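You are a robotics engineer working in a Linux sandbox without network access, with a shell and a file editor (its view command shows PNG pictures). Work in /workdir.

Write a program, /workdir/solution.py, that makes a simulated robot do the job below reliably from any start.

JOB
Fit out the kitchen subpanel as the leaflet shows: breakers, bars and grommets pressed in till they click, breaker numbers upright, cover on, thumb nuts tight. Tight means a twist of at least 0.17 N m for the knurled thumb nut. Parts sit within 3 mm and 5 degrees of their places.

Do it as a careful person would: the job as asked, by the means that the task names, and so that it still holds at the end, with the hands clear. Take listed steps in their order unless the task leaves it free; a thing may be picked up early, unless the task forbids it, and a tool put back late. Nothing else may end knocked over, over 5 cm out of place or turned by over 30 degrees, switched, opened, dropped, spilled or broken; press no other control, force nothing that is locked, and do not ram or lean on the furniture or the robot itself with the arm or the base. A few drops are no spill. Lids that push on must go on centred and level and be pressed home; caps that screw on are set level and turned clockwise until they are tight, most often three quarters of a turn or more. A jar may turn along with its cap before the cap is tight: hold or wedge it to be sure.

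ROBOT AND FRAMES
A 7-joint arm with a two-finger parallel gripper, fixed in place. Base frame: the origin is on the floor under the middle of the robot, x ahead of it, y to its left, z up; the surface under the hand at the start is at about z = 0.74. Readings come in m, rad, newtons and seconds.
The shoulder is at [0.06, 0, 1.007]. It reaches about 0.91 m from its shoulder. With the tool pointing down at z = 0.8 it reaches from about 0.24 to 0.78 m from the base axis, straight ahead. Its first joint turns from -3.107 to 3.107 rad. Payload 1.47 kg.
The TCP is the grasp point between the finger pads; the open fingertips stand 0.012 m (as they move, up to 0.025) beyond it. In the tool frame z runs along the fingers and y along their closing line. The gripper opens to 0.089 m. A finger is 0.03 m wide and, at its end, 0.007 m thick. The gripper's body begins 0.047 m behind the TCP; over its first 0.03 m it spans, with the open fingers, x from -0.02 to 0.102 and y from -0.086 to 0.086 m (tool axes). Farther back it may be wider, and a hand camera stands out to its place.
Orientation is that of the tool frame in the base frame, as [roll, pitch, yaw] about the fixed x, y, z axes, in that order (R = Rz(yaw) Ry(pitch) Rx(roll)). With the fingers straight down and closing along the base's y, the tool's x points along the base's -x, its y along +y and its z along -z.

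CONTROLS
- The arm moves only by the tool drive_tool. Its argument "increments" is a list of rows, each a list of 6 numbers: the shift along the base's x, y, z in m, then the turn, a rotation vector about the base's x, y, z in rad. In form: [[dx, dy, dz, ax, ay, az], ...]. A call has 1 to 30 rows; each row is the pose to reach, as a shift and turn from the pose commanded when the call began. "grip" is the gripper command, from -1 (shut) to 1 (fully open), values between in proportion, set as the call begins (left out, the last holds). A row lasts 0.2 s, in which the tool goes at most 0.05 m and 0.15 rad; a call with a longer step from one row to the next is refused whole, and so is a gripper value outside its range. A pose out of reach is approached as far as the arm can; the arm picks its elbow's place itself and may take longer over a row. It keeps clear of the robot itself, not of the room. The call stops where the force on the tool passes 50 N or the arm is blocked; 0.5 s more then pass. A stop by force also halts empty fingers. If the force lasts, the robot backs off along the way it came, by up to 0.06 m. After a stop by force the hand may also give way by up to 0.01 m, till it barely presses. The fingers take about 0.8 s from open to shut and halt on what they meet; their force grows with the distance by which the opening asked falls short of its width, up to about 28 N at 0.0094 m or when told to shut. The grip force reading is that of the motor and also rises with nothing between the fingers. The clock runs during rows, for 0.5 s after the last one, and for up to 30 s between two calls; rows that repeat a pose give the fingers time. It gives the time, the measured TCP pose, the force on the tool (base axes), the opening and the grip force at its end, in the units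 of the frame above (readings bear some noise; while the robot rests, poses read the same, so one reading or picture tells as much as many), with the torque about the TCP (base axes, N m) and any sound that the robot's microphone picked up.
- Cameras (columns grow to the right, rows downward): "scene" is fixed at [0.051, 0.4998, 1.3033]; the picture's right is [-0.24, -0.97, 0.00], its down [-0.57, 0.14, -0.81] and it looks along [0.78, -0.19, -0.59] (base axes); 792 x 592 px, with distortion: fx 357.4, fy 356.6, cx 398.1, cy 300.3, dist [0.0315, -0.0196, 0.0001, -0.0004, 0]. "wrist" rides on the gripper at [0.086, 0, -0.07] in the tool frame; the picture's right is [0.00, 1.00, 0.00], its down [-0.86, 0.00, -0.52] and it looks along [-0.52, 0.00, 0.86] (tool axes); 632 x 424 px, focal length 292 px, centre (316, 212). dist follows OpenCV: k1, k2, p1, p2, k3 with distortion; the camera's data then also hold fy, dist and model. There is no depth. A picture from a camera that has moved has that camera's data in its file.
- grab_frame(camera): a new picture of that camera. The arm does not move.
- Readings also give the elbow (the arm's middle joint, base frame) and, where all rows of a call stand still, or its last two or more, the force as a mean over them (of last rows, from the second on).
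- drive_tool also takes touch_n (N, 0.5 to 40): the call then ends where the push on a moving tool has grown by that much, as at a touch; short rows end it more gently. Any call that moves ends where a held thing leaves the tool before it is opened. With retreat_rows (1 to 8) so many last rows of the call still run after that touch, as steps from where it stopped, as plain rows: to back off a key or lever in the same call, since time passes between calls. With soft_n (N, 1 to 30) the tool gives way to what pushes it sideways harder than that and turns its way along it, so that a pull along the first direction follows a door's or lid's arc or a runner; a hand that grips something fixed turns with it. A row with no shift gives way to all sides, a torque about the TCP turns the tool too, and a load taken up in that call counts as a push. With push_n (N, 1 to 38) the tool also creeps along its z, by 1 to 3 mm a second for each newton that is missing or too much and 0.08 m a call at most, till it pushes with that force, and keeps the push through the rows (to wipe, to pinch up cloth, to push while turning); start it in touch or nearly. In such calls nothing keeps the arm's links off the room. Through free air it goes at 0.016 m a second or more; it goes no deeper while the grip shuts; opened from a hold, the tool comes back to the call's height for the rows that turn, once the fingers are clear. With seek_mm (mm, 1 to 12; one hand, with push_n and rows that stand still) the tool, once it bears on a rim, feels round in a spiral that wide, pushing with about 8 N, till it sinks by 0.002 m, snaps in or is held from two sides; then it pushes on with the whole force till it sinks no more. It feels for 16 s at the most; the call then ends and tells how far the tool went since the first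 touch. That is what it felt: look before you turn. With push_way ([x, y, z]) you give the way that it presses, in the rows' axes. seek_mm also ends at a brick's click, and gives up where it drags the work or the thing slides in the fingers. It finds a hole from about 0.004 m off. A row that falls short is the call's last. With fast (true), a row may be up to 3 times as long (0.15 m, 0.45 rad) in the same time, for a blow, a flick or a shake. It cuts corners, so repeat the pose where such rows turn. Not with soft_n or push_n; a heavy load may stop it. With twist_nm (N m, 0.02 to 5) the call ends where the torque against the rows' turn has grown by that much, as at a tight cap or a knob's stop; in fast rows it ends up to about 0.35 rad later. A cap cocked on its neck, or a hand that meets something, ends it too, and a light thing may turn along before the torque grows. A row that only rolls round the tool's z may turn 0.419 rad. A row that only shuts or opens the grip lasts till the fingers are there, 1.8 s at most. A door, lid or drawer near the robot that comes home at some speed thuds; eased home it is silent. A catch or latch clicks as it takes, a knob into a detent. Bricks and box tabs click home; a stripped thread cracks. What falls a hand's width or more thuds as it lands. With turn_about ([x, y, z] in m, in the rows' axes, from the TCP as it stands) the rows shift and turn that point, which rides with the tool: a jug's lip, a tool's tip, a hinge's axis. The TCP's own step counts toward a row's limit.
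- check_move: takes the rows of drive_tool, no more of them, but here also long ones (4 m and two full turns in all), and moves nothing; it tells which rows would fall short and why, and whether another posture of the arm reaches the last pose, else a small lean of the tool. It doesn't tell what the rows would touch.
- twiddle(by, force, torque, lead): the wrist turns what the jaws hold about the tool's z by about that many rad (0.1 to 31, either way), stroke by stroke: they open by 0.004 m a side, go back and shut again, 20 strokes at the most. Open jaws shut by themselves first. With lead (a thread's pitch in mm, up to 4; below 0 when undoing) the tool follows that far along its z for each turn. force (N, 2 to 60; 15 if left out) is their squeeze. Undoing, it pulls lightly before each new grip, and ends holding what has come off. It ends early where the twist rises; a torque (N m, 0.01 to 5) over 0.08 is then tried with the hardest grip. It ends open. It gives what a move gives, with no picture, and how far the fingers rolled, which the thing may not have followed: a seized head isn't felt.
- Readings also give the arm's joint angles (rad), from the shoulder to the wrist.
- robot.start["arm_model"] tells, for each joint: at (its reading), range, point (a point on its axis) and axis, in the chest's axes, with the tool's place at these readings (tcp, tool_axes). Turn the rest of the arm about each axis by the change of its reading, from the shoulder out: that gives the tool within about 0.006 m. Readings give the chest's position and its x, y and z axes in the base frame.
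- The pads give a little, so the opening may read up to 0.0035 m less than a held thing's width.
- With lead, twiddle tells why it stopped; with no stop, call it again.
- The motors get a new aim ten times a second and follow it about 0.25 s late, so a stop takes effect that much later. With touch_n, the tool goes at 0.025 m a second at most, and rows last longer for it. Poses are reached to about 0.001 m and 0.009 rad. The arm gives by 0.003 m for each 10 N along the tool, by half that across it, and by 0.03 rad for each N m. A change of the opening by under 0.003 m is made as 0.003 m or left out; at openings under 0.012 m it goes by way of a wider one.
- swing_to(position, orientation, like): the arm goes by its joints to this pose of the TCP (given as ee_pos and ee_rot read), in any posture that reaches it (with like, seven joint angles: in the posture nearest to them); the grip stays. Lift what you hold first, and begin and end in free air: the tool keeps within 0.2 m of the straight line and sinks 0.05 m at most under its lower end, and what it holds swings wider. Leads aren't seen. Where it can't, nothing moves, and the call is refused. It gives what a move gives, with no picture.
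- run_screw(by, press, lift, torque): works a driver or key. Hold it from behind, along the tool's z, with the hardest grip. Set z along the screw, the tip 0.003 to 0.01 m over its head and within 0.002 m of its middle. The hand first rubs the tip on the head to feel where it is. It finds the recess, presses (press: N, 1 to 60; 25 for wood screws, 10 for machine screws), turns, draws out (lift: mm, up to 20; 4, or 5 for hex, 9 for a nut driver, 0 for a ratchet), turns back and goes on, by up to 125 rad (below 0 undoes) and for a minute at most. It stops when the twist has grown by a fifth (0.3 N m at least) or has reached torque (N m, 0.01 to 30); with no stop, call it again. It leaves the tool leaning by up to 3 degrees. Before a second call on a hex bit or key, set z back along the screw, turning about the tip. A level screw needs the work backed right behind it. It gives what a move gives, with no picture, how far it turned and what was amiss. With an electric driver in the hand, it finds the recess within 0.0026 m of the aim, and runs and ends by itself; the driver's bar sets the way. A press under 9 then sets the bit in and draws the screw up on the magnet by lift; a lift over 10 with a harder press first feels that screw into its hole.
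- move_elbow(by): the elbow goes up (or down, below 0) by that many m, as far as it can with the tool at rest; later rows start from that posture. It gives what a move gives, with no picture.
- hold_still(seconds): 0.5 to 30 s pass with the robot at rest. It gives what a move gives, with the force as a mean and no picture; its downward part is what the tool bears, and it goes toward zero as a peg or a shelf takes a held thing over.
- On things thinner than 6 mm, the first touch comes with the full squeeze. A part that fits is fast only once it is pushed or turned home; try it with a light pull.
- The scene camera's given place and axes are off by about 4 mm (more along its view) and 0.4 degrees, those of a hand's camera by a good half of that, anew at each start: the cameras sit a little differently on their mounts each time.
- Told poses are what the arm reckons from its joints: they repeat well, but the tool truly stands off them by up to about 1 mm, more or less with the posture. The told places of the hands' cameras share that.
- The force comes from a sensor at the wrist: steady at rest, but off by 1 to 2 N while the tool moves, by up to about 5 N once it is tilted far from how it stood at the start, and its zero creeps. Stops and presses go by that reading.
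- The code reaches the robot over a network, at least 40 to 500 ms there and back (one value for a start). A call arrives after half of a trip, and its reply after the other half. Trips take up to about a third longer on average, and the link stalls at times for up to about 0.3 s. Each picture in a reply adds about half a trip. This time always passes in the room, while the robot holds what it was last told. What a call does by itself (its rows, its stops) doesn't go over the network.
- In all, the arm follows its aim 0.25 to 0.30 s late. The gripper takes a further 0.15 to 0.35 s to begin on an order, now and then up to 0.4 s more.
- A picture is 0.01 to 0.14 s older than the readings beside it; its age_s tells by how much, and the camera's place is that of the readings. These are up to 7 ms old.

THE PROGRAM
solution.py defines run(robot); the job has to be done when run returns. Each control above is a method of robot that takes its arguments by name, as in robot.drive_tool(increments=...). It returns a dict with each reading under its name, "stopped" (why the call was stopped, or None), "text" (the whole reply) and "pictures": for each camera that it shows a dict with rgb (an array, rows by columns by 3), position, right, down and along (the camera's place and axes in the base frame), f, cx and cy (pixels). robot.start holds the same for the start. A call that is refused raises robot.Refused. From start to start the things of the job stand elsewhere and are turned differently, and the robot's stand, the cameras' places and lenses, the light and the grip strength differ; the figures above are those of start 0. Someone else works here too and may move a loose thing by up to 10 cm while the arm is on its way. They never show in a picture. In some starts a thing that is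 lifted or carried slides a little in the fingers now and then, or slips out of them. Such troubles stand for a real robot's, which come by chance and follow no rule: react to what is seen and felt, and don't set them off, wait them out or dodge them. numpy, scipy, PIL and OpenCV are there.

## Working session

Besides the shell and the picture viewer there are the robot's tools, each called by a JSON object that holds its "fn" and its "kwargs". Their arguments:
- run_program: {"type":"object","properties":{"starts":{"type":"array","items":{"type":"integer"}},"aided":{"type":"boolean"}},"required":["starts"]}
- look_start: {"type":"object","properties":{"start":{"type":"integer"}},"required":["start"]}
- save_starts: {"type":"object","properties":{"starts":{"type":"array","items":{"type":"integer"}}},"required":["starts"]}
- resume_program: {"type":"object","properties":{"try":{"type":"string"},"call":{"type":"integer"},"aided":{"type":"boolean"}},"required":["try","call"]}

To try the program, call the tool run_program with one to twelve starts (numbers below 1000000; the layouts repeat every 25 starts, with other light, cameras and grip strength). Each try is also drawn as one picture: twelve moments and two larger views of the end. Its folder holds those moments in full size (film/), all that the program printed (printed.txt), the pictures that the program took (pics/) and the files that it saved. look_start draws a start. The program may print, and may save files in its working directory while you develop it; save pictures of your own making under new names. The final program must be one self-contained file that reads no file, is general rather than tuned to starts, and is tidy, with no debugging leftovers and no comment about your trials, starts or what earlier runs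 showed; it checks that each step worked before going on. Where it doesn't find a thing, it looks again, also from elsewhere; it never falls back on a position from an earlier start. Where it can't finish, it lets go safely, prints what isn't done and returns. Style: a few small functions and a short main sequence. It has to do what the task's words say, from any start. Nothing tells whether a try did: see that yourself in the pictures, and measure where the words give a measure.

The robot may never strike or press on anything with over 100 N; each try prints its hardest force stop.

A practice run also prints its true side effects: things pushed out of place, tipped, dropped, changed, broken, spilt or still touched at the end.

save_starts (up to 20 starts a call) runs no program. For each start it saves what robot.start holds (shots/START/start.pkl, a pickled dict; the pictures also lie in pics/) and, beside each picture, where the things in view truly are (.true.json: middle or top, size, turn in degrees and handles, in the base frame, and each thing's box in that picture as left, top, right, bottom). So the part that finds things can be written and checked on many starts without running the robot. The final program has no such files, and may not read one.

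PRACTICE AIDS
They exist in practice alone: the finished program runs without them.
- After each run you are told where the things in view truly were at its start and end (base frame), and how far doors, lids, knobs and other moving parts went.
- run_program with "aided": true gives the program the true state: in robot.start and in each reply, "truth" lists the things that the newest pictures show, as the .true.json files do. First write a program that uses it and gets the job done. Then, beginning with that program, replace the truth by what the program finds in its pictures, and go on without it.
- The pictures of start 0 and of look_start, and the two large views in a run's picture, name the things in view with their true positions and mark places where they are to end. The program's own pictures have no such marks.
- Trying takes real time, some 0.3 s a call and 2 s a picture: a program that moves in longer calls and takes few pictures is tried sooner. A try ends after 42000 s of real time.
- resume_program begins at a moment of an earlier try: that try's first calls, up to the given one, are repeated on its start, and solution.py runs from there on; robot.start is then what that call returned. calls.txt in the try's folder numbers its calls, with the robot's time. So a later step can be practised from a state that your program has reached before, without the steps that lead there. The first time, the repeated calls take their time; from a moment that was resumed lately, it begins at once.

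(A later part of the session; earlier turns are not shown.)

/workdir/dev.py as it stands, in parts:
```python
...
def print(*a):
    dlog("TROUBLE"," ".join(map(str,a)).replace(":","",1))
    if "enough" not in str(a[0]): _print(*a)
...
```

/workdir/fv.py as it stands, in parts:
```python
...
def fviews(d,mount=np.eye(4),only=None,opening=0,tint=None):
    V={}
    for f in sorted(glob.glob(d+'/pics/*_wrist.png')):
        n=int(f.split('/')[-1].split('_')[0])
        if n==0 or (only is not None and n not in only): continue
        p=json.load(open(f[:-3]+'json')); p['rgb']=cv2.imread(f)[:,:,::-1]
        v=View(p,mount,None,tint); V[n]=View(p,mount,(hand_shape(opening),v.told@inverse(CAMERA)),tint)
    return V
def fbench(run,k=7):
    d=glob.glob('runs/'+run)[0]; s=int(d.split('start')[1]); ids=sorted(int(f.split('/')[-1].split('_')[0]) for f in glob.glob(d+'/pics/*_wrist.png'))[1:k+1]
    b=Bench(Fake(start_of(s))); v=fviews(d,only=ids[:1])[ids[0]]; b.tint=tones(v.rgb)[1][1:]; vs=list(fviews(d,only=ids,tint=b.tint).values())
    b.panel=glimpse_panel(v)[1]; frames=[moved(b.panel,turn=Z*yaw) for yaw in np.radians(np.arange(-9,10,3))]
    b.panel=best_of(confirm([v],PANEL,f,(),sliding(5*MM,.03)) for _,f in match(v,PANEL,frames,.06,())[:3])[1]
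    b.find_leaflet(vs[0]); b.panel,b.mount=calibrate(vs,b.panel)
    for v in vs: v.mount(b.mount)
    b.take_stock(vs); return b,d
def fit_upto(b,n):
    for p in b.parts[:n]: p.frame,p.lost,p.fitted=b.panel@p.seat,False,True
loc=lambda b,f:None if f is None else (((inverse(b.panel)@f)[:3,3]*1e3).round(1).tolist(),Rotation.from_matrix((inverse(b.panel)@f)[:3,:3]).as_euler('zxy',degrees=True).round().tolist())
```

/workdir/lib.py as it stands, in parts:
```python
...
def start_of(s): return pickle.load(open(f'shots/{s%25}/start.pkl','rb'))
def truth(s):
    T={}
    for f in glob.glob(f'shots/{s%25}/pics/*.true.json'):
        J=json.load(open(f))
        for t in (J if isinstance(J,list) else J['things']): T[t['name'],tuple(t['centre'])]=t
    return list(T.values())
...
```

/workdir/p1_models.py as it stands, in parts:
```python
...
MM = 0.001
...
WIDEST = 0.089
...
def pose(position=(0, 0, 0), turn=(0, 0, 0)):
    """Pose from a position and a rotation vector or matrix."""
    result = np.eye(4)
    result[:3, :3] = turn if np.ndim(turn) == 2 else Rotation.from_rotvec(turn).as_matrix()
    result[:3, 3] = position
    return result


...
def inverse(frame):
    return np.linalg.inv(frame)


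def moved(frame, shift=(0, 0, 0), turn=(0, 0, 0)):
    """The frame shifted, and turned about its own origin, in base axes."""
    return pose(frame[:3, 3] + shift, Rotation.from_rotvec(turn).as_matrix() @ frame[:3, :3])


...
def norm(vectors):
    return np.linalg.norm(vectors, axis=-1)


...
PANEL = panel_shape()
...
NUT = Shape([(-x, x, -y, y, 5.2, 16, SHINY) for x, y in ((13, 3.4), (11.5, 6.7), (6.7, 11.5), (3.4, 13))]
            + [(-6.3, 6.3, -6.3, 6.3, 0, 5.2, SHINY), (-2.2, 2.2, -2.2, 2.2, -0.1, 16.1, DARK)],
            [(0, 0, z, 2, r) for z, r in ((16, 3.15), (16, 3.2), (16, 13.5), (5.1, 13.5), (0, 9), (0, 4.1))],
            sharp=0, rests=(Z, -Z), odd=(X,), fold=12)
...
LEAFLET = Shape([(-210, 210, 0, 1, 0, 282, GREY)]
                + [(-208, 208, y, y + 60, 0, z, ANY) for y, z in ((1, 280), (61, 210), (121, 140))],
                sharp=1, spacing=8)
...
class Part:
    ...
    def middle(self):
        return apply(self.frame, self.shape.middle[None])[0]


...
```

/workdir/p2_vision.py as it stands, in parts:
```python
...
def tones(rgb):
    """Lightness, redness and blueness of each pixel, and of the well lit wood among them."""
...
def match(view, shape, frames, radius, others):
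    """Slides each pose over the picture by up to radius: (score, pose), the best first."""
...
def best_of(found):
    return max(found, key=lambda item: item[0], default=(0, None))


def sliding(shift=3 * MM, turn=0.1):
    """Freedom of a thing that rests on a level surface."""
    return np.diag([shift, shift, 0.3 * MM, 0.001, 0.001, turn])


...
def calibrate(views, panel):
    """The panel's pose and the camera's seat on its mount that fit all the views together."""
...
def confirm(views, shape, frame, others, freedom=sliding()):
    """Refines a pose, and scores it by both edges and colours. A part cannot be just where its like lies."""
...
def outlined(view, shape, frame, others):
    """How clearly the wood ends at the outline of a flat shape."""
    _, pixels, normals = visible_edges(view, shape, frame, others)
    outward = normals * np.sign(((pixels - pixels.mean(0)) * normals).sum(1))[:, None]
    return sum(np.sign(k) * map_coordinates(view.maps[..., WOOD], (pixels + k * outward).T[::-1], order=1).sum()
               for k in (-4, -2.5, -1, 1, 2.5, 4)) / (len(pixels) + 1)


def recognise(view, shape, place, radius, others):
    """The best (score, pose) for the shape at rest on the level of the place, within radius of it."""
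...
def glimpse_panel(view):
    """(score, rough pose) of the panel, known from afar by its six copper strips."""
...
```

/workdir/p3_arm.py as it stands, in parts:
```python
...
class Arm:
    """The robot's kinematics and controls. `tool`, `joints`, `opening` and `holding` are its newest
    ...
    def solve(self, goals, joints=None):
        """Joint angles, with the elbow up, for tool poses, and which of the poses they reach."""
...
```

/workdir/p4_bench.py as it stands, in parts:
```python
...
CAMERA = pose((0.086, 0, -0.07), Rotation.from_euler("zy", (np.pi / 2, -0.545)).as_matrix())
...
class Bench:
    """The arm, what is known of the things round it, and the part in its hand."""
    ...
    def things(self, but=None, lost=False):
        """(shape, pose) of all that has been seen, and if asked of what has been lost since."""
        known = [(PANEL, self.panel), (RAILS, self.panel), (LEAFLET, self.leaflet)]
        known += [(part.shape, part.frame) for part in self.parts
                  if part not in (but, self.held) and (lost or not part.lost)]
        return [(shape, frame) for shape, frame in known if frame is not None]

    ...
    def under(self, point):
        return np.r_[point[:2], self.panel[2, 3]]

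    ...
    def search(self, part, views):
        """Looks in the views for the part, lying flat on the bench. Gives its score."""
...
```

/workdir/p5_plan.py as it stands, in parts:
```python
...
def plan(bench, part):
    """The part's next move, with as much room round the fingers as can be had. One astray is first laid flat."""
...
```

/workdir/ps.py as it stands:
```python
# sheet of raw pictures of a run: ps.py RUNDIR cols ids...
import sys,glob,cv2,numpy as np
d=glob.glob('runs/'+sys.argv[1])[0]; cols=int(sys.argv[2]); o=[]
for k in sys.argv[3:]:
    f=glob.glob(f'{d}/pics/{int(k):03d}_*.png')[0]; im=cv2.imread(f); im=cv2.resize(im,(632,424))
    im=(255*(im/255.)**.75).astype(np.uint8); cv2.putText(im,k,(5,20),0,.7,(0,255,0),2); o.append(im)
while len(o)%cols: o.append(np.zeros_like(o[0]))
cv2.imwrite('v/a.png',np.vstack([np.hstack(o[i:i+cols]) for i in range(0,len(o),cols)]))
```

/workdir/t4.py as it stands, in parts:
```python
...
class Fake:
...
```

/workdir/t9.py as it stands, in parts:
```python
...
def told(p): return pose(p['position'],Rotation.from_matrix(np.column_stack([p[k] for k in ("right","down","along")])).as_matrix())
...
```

View /workdir/v/a.png

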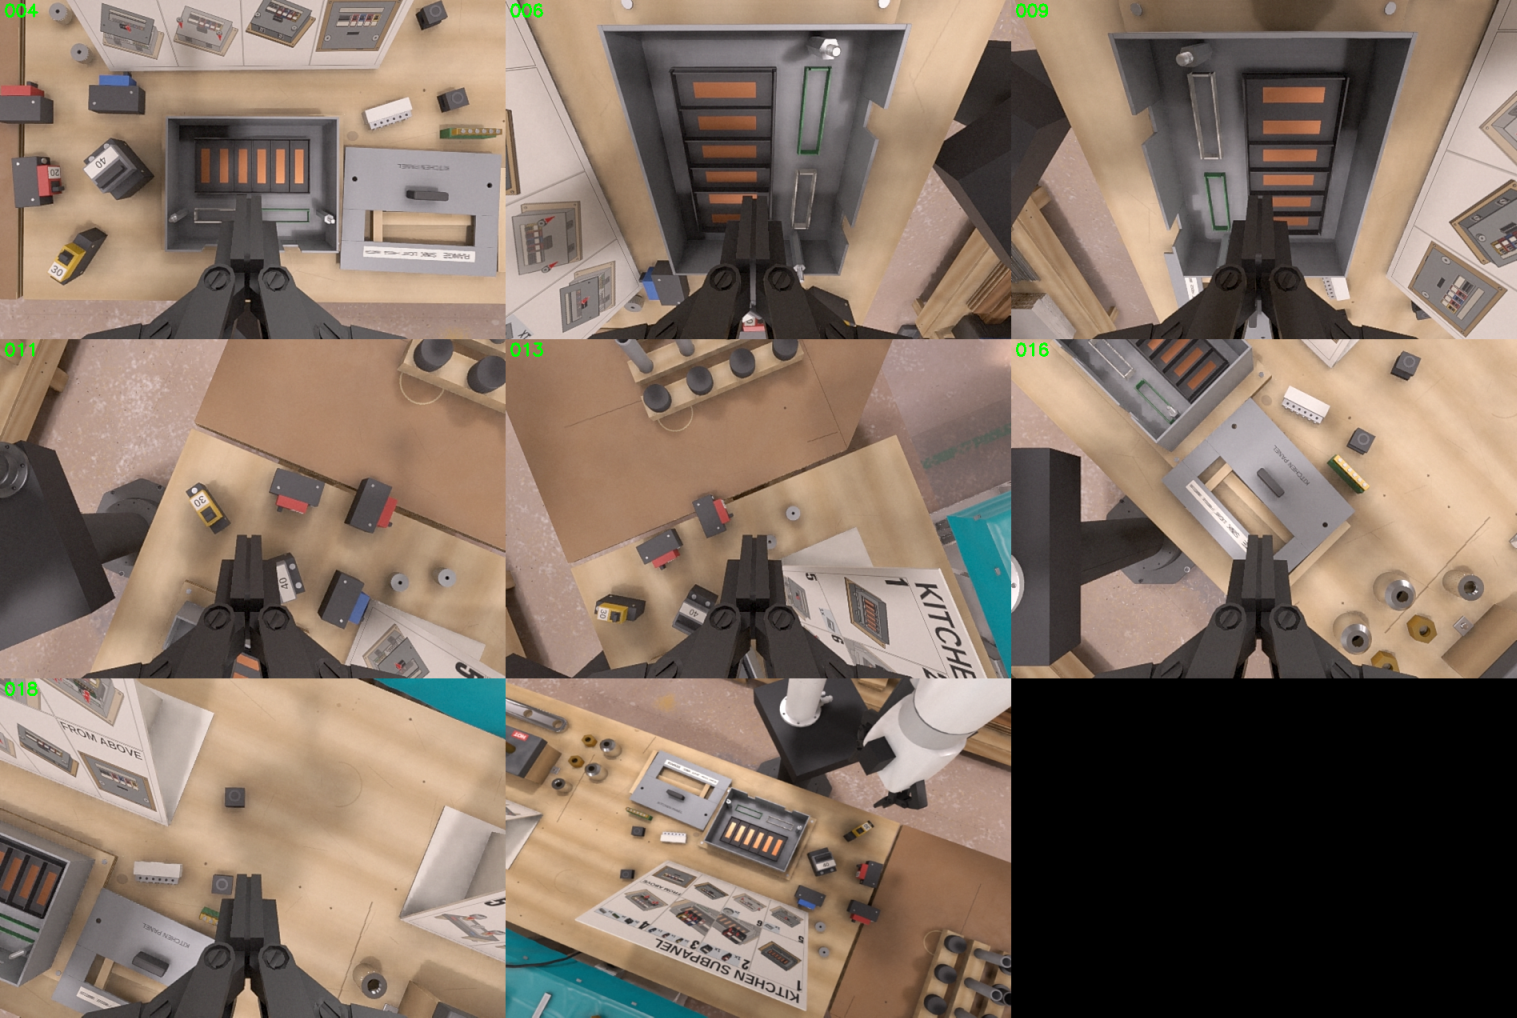

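```bash
cd /workdir; export OMP_NUM_THREADS=1 OPENBLAS_NUM_THREADS=1; sed -n '/^def tones(/,/^def sliding/p' p2_vision.py | head -120; cat > t51.py <<'E'
# caches first views of recent runs with the true leaflet pose
from fv import *
D={}
runs=[d for d in sorted(glob.glob('runs/01[89]_*')+glob.glob('runs/02[2-9]_*')) if len(glob.glob(d+'/pics/*_wrist.png'))>8][int(sys.argv[1])::2]
for d in runs:
    s=int(d.split('start')[1]); ids=sorted(int(f.split('/')[-1].split('_')[0]) for f in glob.glob(d+'/pics/*_wrist.png'))[1:8]
    b=Bench(Fake(start_of(s))); v=fviews(d,only=ids[:1])[ids[0]]; b.tint=tones(v.rgb)[1][1:]; vs=list(fviews(d,only=ids,tint=b.tint).values())
    b.panel=glimpse_panel(v)[1]; frames=[moved(b.panel,turn=Z*yaw) for yaw in np.radians(np.arange(-9,10,3))]
    ps,b.panel=best_of(confirm([v],PANEL,f,(),sliding(5*MM,.03)) for _,f in match(v,PANEL,frames,.06,())[:3]); p0=b.panel
    panel,mount=calibrate(vs,b.panel); D[s]=(d,ids,p0,panel,mount,b.tint,ps)
pickle.dump(D,open(f'v/first{sys.argv[1]}.pkl','wb'))
E
time (python3 t51.py 0 & python3 t51.py 1; wait)
```

```text
def tones(rgb):
    """Lightness, redness and blueness of each pixel, and of the well lit wood among them."""
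    log = np.log(cv2.GaussianBlur(rgb, (0, 0), 0.7) + 12)
    light, red, blue = channels = np.array([log[..., 1], log[..., 0] - log[..., 1], log[..., 2] - log[..., 1]])
    wood = (red > 0.03) & (red < 0.33) & (blue < -0.15) & (blue > -0.6) & (light > 4.2)
    if wood.sum() < 500:
        wood = light >= np.median(light)
    return channels, np.median(channels[:, wood & (light >= np.median(light[wood]))], axis=1)


def colour_maps(rgb, tint):
    """For each colour class, how well each pixel fits it (-1 to 1), with the wood's tint as a reference."""
    channels, wood = tones(rgb)
    light, red, blue = channels - np.r_[wood[0], wood[1:] if tint is None else tint][:, None, None]
    maps = np.zeros(rgb.shape[:2] + (8,), np.float32)
    maps[..., RED] = ramp(red - 0.3 * np.maximum(-blue, 0), 0.3, 0.5) * ramp(blue, -0.2, 0)
    maps[..., BLUE] = ramp(blue - red, 0.65, 1)
    maps[..., YELLOW] = ramp(-blue, 0.08, 0.26) * ramp(red, 0.28, 0.18)
    maps[..., GREEN] = ramp(-red, 0.2, 0.38) * ramp(blue, 0.25, 0.1)
    plain = 1 - maps.max(2)
    maps[..., GREY] = plain * np.maximum(ramp(blue - red, 0.12, 0.28), ramp(-light, 1.15, 1.45))
    maps[..., DARK] = maps[..., GREY] * ramp(-light, 0.15, 0.5)
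    maps[..., PALE] = maps[..., GREY] * ramp(-light, 0.85, 0.45)
    maps[..., WOOD] = plain - maps[..., GREY]
    return 2 * maps - 1


class View:
    """A picture, with the blocks of the hand left out of it."""

    def __init__(self, picture, mount, hand=None, tint=None):
        self.rgb = picture["rgb"].astype(np.float32)
        axes = np.column_stack([picture[k] for k in ("right", "down", "along")])
        self.told = pose(picture["position"], Rotation.from_matrix(axes).as_matrix())
        self.focal, self.centre = picture["f"], np.array([picture["cx"], picture["cy"]]) - 0.5
        self.mount(mount)
        self.free = np.ones(self.rgb.shape[:2], np.float32)
        if hand:
            for corners in hand[0].corners[:8]:
                outline = cv2.convexHull(self.project(apply(hand[1], corners)).astype(np.int32))
                cv2.fillConvexPoly(self.free, outline, 0)
            self.free = cv2.erode(self.free, np.ones((7, 7)))
        self.maps, self.compared = colour_maps(self.rgb, tint) * self.free[..., None], False

    def compare(self, earlier, height):
        """Counts as background, like the wood, all that an earlier view from the same place showed too."""
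        rows, columns = self.free.shape
        points = self.onto(self.eye + self.rays(grid(range(rows), range(columns))[:, ::-1]), height)
        pixels = earlier.project(points).reshape(rows, columns, 2)
        now, then = (np.log(cv2.GaussianBlur(rgb, (0, 0), 0.8) + 25) for rgb in (self.rgb, sample(earlier.rgb, pixels)))
        then += np.median(now - then, (0, 1))
        change = np.maximum(now - cv2.dilate(then, np.ones((3, 3))), cv2.erode(then, np.ones((3, 3))) - now).max(2)
        new = 2 * ramp(cv2.dilate(cv2.medianBlur(change, 3), np.ones((3, 3))), 0.08, 0.24) - 1
        background = np.maximum(self.maps[..., WOOD], -new)
        self.maps = np.minimum(self.maps, 0.5 + 0.5 * new[..., None])
        self.maps[..., WOOD] = background
        self.maps *= (self.free * sample(earlier.free, pixels))[..., None]
        self.compared = True

    def mount(self, correction):
        self.camera = self.told @ correction
        self.eye = self.camera[:3, 3]

    def project(self, points):
        local = (points - self.eye) @ self.camera[:3, :3]
        pixels = local[..., :2] / np.maximum(local[..., 2:], 0.005) * self.focal + self.centre
        return np.clip(pixels, -3000, 3000)

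    def rays(self, pixels):
        return np.c_[(pixels - self.centre) / self.focal, np.ones(len(pixels))] @ self.camera[:3, :3].T

    def onto(self, points, height):
        """Where the lines of sight through the points meet a level plane."""
        rays = points - self.eye
        return self.eye + rays * (height - self.eye[2]) / np.minimum(rays[..., 2:], -0.01)

    def depths(self, points, others):
        """Multiples of the lines of sight to the points at which those first meet one of the others."""
        rays, result = points - self.eye, np.full(len(points), FAR)
        for shape, frame in others:
            aside = norm(np.cross(rays, apply(frame, shape.middle[None]) - self.eye)) / norm(rays)
            near = np.flatnonzero(aside < shape.size / 2)
            result[near] = np.minimum(result[near], cast(shape, frame, self.eye, rays[near])[0])
        return result

    def shown(self, points, others):
        """Which of the points are in the picture and not hidden."""
        free = map_coordinates(self.free, self.project(points).T[::-1], order=0) > 0
        return free & (self.depths(points, others) > 0.99)

    def colours(self, points, others):
        """The colour maps at a grid of points; zero where those are hidden, or the wood behind them is."""
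        pixels = self.project(points)
        maps = np.dstack([sample(self.maps[..., :4], pixels), sample(self.maps[..., 4:], pixels)])
        depths = self.depths(points.reshape(-1, 3), others).reshape(points.shape[:2])
        maps[..., WOOD] *= (depths == FAR) | self.compared
        return maps * (depths > 0.99)[..., None]


def sample(image, pixels):
    return cv2.remap(image, np.float32(pixels), None, cv2.INTER_LINEAR)


def stencil(view, shape, frame, centre, cells, step):
    """Weights of the colours that the thing, with bare wood round it, would show from above.
    A shiny face is grey if it looks up, and else mirrors whatever is near."""
    axis = (np.arange(cells) - cells // 2) * step
    depth, faces = cast(shape, frame, view.eye, centre + grid(axis, axis, [0]) - view.eye)
    lit = (faces // 3 == SHINY) & (np.abs(frame[2, faces % 3]) > 0.7)
    labels = np.where(depth < FAR, np.where(lit, GREY, faces // 3), 255).reshape(cells, cells)
    near = cv2.dilate(np.uint8(labels < 255), np.ones((5, 5))) > 0
    weights = np.float32(labels[..., None] == np.arange(8))
    weights[..., WOOD] += near & (labels == 255)
    weights /= np.sqrt(weights.sum((0, 1)) + 30)
    return weights / weights.sum()


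def match(view, shape, frames, radius, others):
    """Slides each pose over the picture by up to radius: (score, pose), the best first."""
    step = max(shape.size / 45, 1.3 * MM)
real	0m33.799s
user	1m5.480s
sys	0m0.925s
```

```bash
cd /workdir; export OMP_NUM_THREADS=1 OPENBLAS_NUM_THREADS=1; cat > lf2.py <<'E'
from fv import *
D={**pickle.load(open('v/first0.pkl','rb')),**pickle.load(open('v/first1.pkl','rb'))}
TL={0:(0.85,0.157,-94),1:(0.606,0.504,-39),2:(0.786,0.365,-86),3:(0.476,0.648,-48),4:(0.876,0.122,-89),5:(0.522,0.565,-46),6:(0.504,0.581,-44),7:(0.48,0.678,-42),8:(0.736,0.132,-92),9:(0.529,0.544,-42),10:(0.838,0.232,-84),11:(0.489,0.69,-50),12:(0.769,0.205,-90),13:(0.689,-0.508,-129),14:(0.457,0.626,-51),15:(0.741,0.029,-92),16:(0.767,0.27,-88),17:(0.397,0.662,-43),18:(0.517,0.679,-43),19:(0.48,0.66,-48),21:(0.553,0.617,-45),23:(0.75,0.264,-86),24:(0.756,0.218,-87)}
for s in (20,22):
    for t in truth(s):
        if 'leaflet' in t['name']: TL[s]=(*t['centre'][:2],t['yaw'])
def err(f,s):
    if f is None or s%25 not in TL: return None
    tr=np.array(TL[s%25]); c=f[:2,3]+.0965*f[:2,1]/norm(f[:2,1]); e=(c-tr[:2])*1e3; return [round(e@f[:2,0]),round(e@f[:2,1]/norm(f[:2,1])),round(float(np.degrees(np.arctan2(f[1,0],f[0,0]))-tr[2]),1)]
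def load(s,cal=False):
    d,ids,p0,panel,mount,tint,ps=D[s]; b=Bench(Fake(start_of(s))); b.panel,b.tint=panel if cal else p0,tint; b.mount=mount if cal else np.eye(4)
    return b,list(fviews(d,b.mount,only=ids,tint=tint).values())
E
cat > t52.py <<'E'
from lf2 import *
for s in sorted(D)[int(sys.argv[1])::2]:
    b,vs=load(s); v=vs[0]
    frames=[b.panel@pose(0.19*Y,Z*yaw)@pose(turn=-0.37*X) for yaw in np.radians(np.arange(-16,17,2))]
    M=match(v,LEAFLET,frames,0.1,b.things())[:3]
    score,frame=best_of(confirm([v],LEAFLET,f,b.things(),sliding(6*MM,0.02)) for _,f in M)
    fr=max((frame@pose(k*MM*X) for k in range(-30,31,2)),key=lambda f:outlined(v,LEAFLET,f,b.things()))
    print(s,f'panel{D[s][6]:.2f} match{M[0][0]:.2f} sc{score:.2f} out{outlined(v,LEAFLET,fr,b.things()):.1f}',err(fr,s),b.tint.round(2))
E
(python3 t52.py 0 > v/o1.txt & python3 t52.py 1 > v/o2.txt; wait); sort -k4 v/o1.txt v/o2.txt | awk 'NR<=14 || NR%6==0'; cat v/o1.txt v/o2.txt | wc -l; cat v/o1.txt v/o2.txt | python3 -c "
import sys,re,numpy as np
E=np.array([eval(m.group(0)) for l in sys.stdin for m in [re.search(r'\[-?\d+, .*?\]',l)] if m]); print(np.percentile(E,[0,5,50,95,100],axis=0))"
```

```text
272 panel0.70 match0.08 sc0.18 out1.4 [-25, -6, 4.1] [ 0.2  -0.23]
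228 panel0.71 match0.05 sc0.32 out4.3 [-4, -1, -0.4] [ 0.18 -0.27]
197 panel0.68 match0.08 sc0.34 out4.1 [3, 0, -0.3] [ 0.18 -0.21]
259 panel0.60 match0.09 sc0.34 out4.4 [-1, 2, -0.2] [ 0.16 -0.24]
213 panel0.71 match0.08 sc0.34 out4.8 [1, 5, -0.0] [ 0.12 -0.23]
271 panel0.66 match0.07 sc0.34 out4.8 [2, 4, 0.1] [ 0.16 -0.24]
230 panel0.74 match0.09 sc0.35 out4.2 [2, 0, -0.1] [ 0.17 -0.21]
264 panel0.71 match0.08 sc0.35 out4.2 [2, 4, 0.2] [ 0.16 -0.19]
214 panel0.68 match0.08 sc0.35 out4.3 [-3, 3, 0.0] [ 0.19 -0.22]
233 panel0.76 match0.08 sc0.35 out4.3 [1, 2, -0.5] [ 0.14 -0.19]
206 panel0.72 match0.09 sc0.35 out4.4 [3, 3, 0.4] [ 0.17 -0.25]
274 panel0.73 match0.09 sc0.35 out4.4 [4, 3, 0.3] [ 0.16 -0.21]
227 panel0.67 match0.08 sc0.35 out4.5 [0, 2, 0.3] [ 0.16 -0.26]
266 panel0.67 match0.10 sc0.35 out4.7 [-2, 4, -0.1] [ 0.17 -0.24]
267 panel0.76 match0.09 sc0.36 out4.2 [-5, 4, 0.4] [ 0.15 -0.18]
256 panel0.74 match0.09 sc0.36 out4.6 [1, 3, 0.5] [ 0.15 -0.24]
262 panel0.74 match0.09 sc0.36 out4.8 [0, 2, 0.5] [ 0.18 -0.25]
254 panel0.76 match0.09 sc0.37 out4.4 [-1, 4, 0.5] [ 0.17 -0.21]
268 panel0.73 match0.07 sc0.37 out5.1 [1, 3, -0.1] [ 0.13 -0.26]
198 panel0.70 match0.07 sc0.39 out4.7 [-2, 1, 0.4] [ 0.13 -0.19]
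48
[[-25.   -6.   -0.7]
 [ -5.7  -1.7  -0.5]
 [  0.    3.    0.1]
 [  4.    5.7   0.5]
 [  5.    7.    4.1]]
```

```bash
cd /workdir; export OMP_NUM_THREADS=1 OPENBLAS_NUM_THREADS=1; python3 - <<'E'
import glob,json
fs=sorted(glob.glob('runs/025_start267/pics/*_wrist.json'),key=lambda f:int(f.split('/')[-1].split('_')[0]))
for f in fs[-30:]:
    p=json.load(open(f)); print(f.split('/')[-1][:3],[round(x,2) for x in p['position']],[round(x,1) for x in p['along']],end=' | ')
E
python3 ps.py 025_start267 2 477 487 496 502; python3 -c "
import cv2; a=cv2.imread('v/a.png'); cv2.imwrite('v/a.png',a)"
```

```text
418 [0.12, 0.48, 0.98] [0.3, -0.1, -1.0] | 420 [0.21, 0.44, 0.98] [-0.3, 0.1, -1.0] | 422 [0.17, 0.46, 1.07] [-0.0, -0.0, -1.0] | 425 [0.08, 0.55, 0.96] [-0.4, -0.1, -0.9] | 431 [0.04, 0.54, 0.96] [0.3, 0.2, -0.9] | 443 [0.12, 0.48, 0.98] [0.3, -0.1, -1.0] | 445 [0.22, 0.46, 0.98] [-0.3, 0.0, -1.0] | 447 [0.63, 0.24, 1.07] [-0.0, 0.0, -1.0] | 449 [0.35, 0.03, 0.95] [-0.1, 0.3, -1.0] | 452 [0.31, 0.14, 0.95] [0.1, -0.3, -1.0] | 454 [0.24, 0.35, 1.09] [0.0, 0.0, -1.0] | 457 [0.06, 0.55, 1.08] [-0.0, -0.0, -1.0] | 460 [-0.06, 0.44, 0.95] [0.3, -0.1, -1.0] | 462 [0.05, 0.39, 0.95] [-0.3, 0.1, -1.0] | 465 [0.27, 0.42, 1.07] [-0.0, 0.0, -1.0] | 467 [0.09, 0.25, 0.95] [0.2, 0.2, -1.0] | 469 [0.17, 0.39, 0.93] [-0.2, -0.5, -0.9] | 472 [0.04, 0.58, 1.07] [-0.0, -0.0, -1.0] | 475 [0.09, 0.31, 0.95] [0.2, -0.2, -1.0] | 477 [0.17, 0.22, 0.95] [-0.2, 0.2, -1.0] | 481 [0.1, 0.76, 1.06] [0.2, 0.1, -1.0] | 482 [0.1, 0.76, 1.06] [0.2, 0.1, -1.0] | 483 [0.1, 0.76, 1.06] [0.2, 0.1, -1.0] | 487 [0.09, 0.76, 1.07] [-0.0, -0.0, -1.0] | 490 [0.12, 0.73, 1.07] [-0.0, 0.0, -1.0] | 491 [0.12, 0.73, 1.07] [-0.0, 0.0, -1.0] | 492 [0.12, 0.73, 1.07] [-0.0, 0.0, -1.0] | 496 [0.03, 0.55, 1.02] [0.2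, 0.5, -0.9] | 499 [0.06, 0.63, 1.07] [-0.0, -0.0, -1.0] | 502 [-0.03, 0.53, 1.06] [0.2, 0.2, -1.0] | 
```

View /workdir/v/a.png

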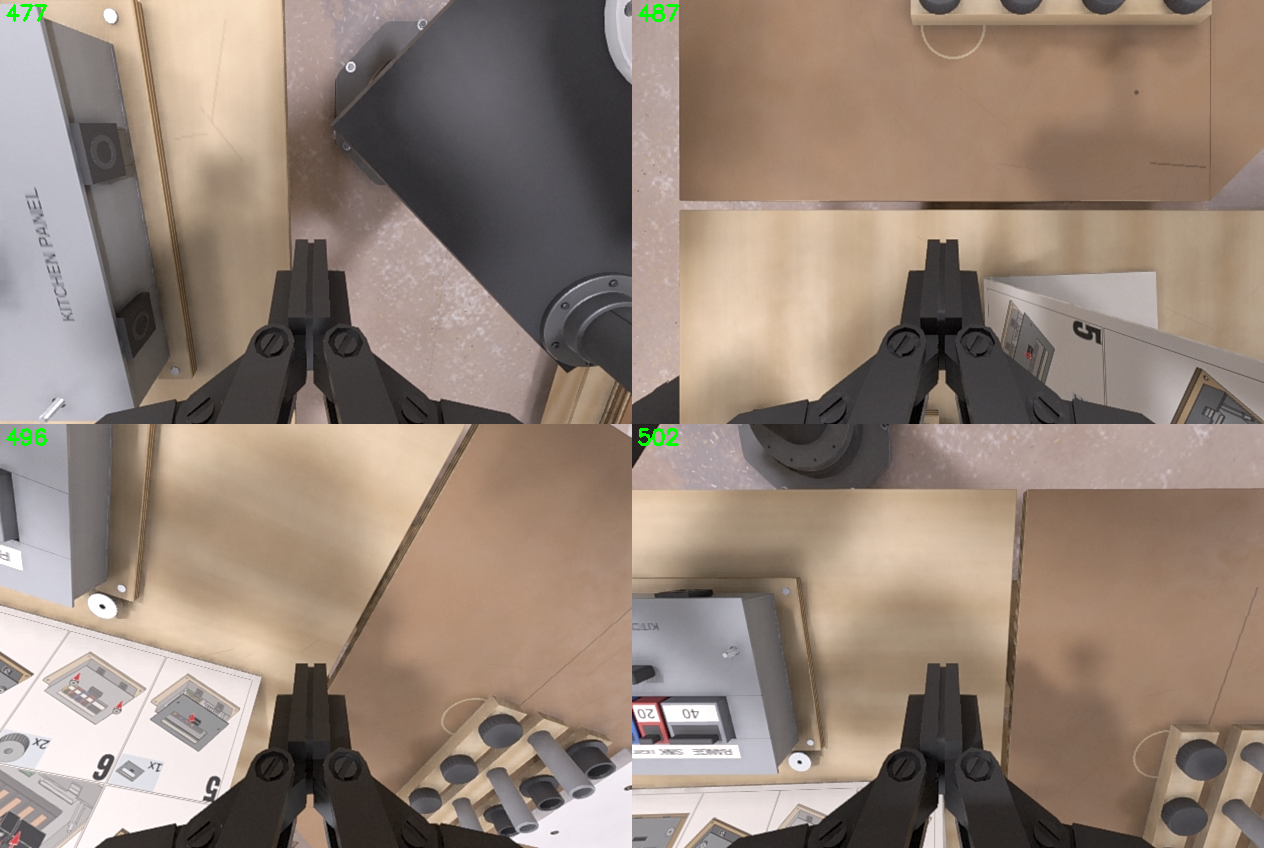

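```bash
cd /workdir; export OMP_NUM_THREADS=1 OPENBLAS_NUM_THREADS=1; python3 ps.py 025_start267 2 431 447 481 490; grep -n "" runs/025_start267/calls.txt | sed -n 378,404p | cut -d: -f2 | tr '\n' ';'
```

```text
378 758.7 s swing_to;379 761.6 s swing_to;380 764.4 s swing_to;381 765.8 s swing_to;382 766.7 s drive_tool;383 766.9 s grab_frame;384 772.3 s drive_tool;385 773.8 s drive_tool;386 775.3 s drive_tool;387 777.0 s swing_to;388 778.6 s swing_to;389 780.3 s swing_to;390 781.9 s swing_to;391 783.4 s drive_tool;392 784.2 s drive_tool;393 788.4 s swing_to;394 788.6 s grab_frame;395 793.6 s swing_to;396 793.7 s grab_frame;397 796.7 s swing_to;398 796.9 s grab_frame;399 807.3 s swing_to;400 807.4 s grab_frame;401 812.9 s swing_to;402 813.1 s grab_frame;403 820.7 s swing_to;404 820.8 s grab_frame;
```

View /workdir/v/a.png

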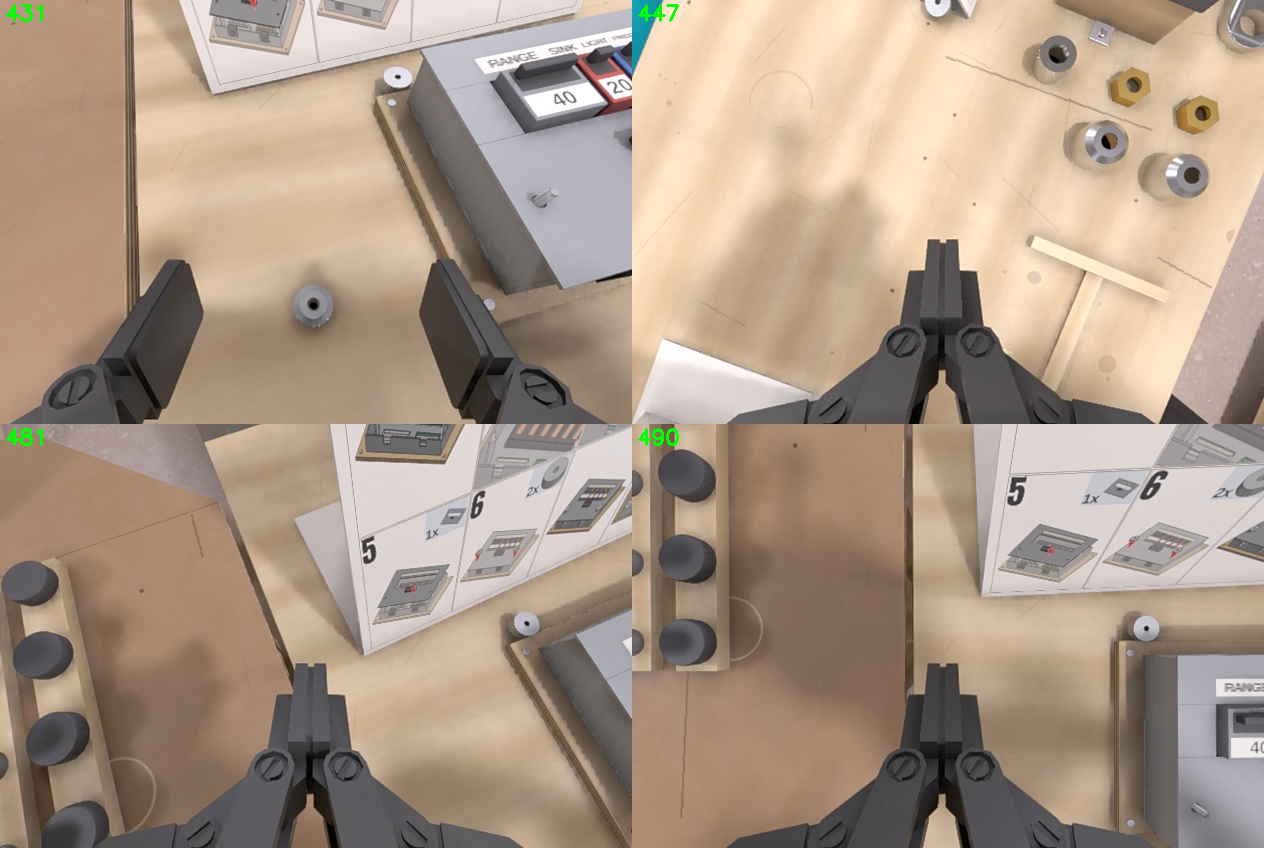

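```bash
cd /workdir; export OMP_NUM_THREADS=1 OPENBLAS_NUM_THREADS=1; cat > t53.py <<'E'
from lib import *
import re
R=[]; arm=Arm(Fake(start_of(0)))
for f in glob.glob('runs/019*/log.txt'):
    prev=None
    for l in open(f):
        m=re.match(r"(\d+) (\w+) (.*) t ([\d.]+) (\[.*?\])",l)
        if not m:
            if re.match(r'\d+ ',l) or '[' in l: prev=None
            continue
        like=re.search(r"'like': (\[.*?\])",l); q=np.array(eval(like.group(1))) if like else None; t=float(m.group(4)); p=np.array(eval(m.group(5)))
        if q is not None and prev and 'left the' not in l: R.append((np.abs(q-prev[0]).max(),np.abs(q-prev[0])[:6].max(),norm(p-prev[2]),t-prev[1]))
        prev=(q,t,p) if q is not None else None
R=np.array(R); print(len(R))
for a,b in zip([0,.05,.1,.15,.2,.3,.4,.6,.8,1,1.3,2],[.05,.1,.15,.2,.3,.4,.6,.8,1,1.3,2,4]):
    k=(R[:,0]>=a)&(R[:,0]<b)
    if k.any(): print(a,b,k.sum(),'dq',R[k,0].mean().round(2),'t',np.percentile(R[k,3],[5,50,95]).round(2),'dist',np.percentile(R[k,2],[50,100]).round(2))
k=R[:,2]>.05; v=R[k,2]/(R[k,3]-.6); print('mean speed',np.percentile(v,[50,75,90,99]).round(2))
E
python3 t53.py; cat > t54.py <<'E'
from rp import *
import fv, lib
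from fv import loc
b,d=fv.fbench('025_start267'); fv.fit_upto(b,10); v=fv.fviews(d,b.mount,only=[431],opening=WIDEST,tint=b.tint)[431]
tool=v.told@inverse(CAMERA); b.arm.joints=b.arm.solve(tool[None])[0][0]; p=b.parts[10]
print([loc(b,q.frame) for q in b.parts[10:]])
if p.middle[0]>.2: p,b.parts[10],b.parts[11]=b.parts[11],b.parts[11],p
s,f=recognise(v,NUT,b.under(tool[:3,3]),.03,b.things(p)); p.frame=f; print(s,loc(b,f))
m=plan(b,p); print('new',loc(b,m.goal),np.abs(m.end-m.start).max())
fs=free_spots; lib.free_spots=lambda b,o,i:fs(b,o,.1); m=plan(b,p); print('old',loc(b,m.goal),np.abs(m.end-m.start).max())
E
python3 t54.py
```

```text
676
0 0.05 10 dq 0.03 t [0.85 1.   1.49] dist [0.   0.01]
0.05 0.1 25 dq 0.08 t [0.92 1.1  1.2 ] dist [0.04 0.08]
0.1 0.15 36 dq 0.13 t [1.   1.1  1.53] dist [0.03 0.12]
0.15 0.2 39 dq 0.18 t [1.   1.2  1.53] dist [0.04 0.17]
0.2 0.3 57 dq 0.25 t [1.1  1.3  2.02] dist [0.04 0.17]
0.3 0.4 56 dq 0.34 t [1.2 1.4 2.1] dist [0.05 0.23]
0.4 0.6 112 dq 0.49 t [1.3 1.5 2.2] dist [0.05 0.34]
0.6 0.8 127 dq 0.71 t [1.6 1.8 2.5] dist [0.1  0.41]
0.8 1 78 dq 0.89 t [1.8 2.  2.8] dist [0.12 0.73]
1 1.3 67 dq 1.12 t [2.03 2.2  2.97] dist [0.09 0.47]
1.3 2 50 dq 1.6 t [2.4 2.8 3.1] dist [0.07 0.42]
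2 4 19 dq 2.46 t [3.2  3.6  4.42] dist [0.15 0.36]
mean speed [0.1  0.16 0.22 0.29]
[([-163.5, 9.3, 0.1], [135.0, -0.0, -0.0]), ([-113.3, 118.3, -0.1], [135.0, -0.0, -0.0])]
0.7793971616520647 ([-243.9, -61.2, 16.2], [45.0, 0.0, 180.0])
new ([367.7, 127.9, 13.0], [-90.0, -15.0, -90.0]) 1.9273448339906136
old ([-277.9, -22.3, 13.0], [-90.0, 75.0, -90.0]) 1.7770056857887078
```

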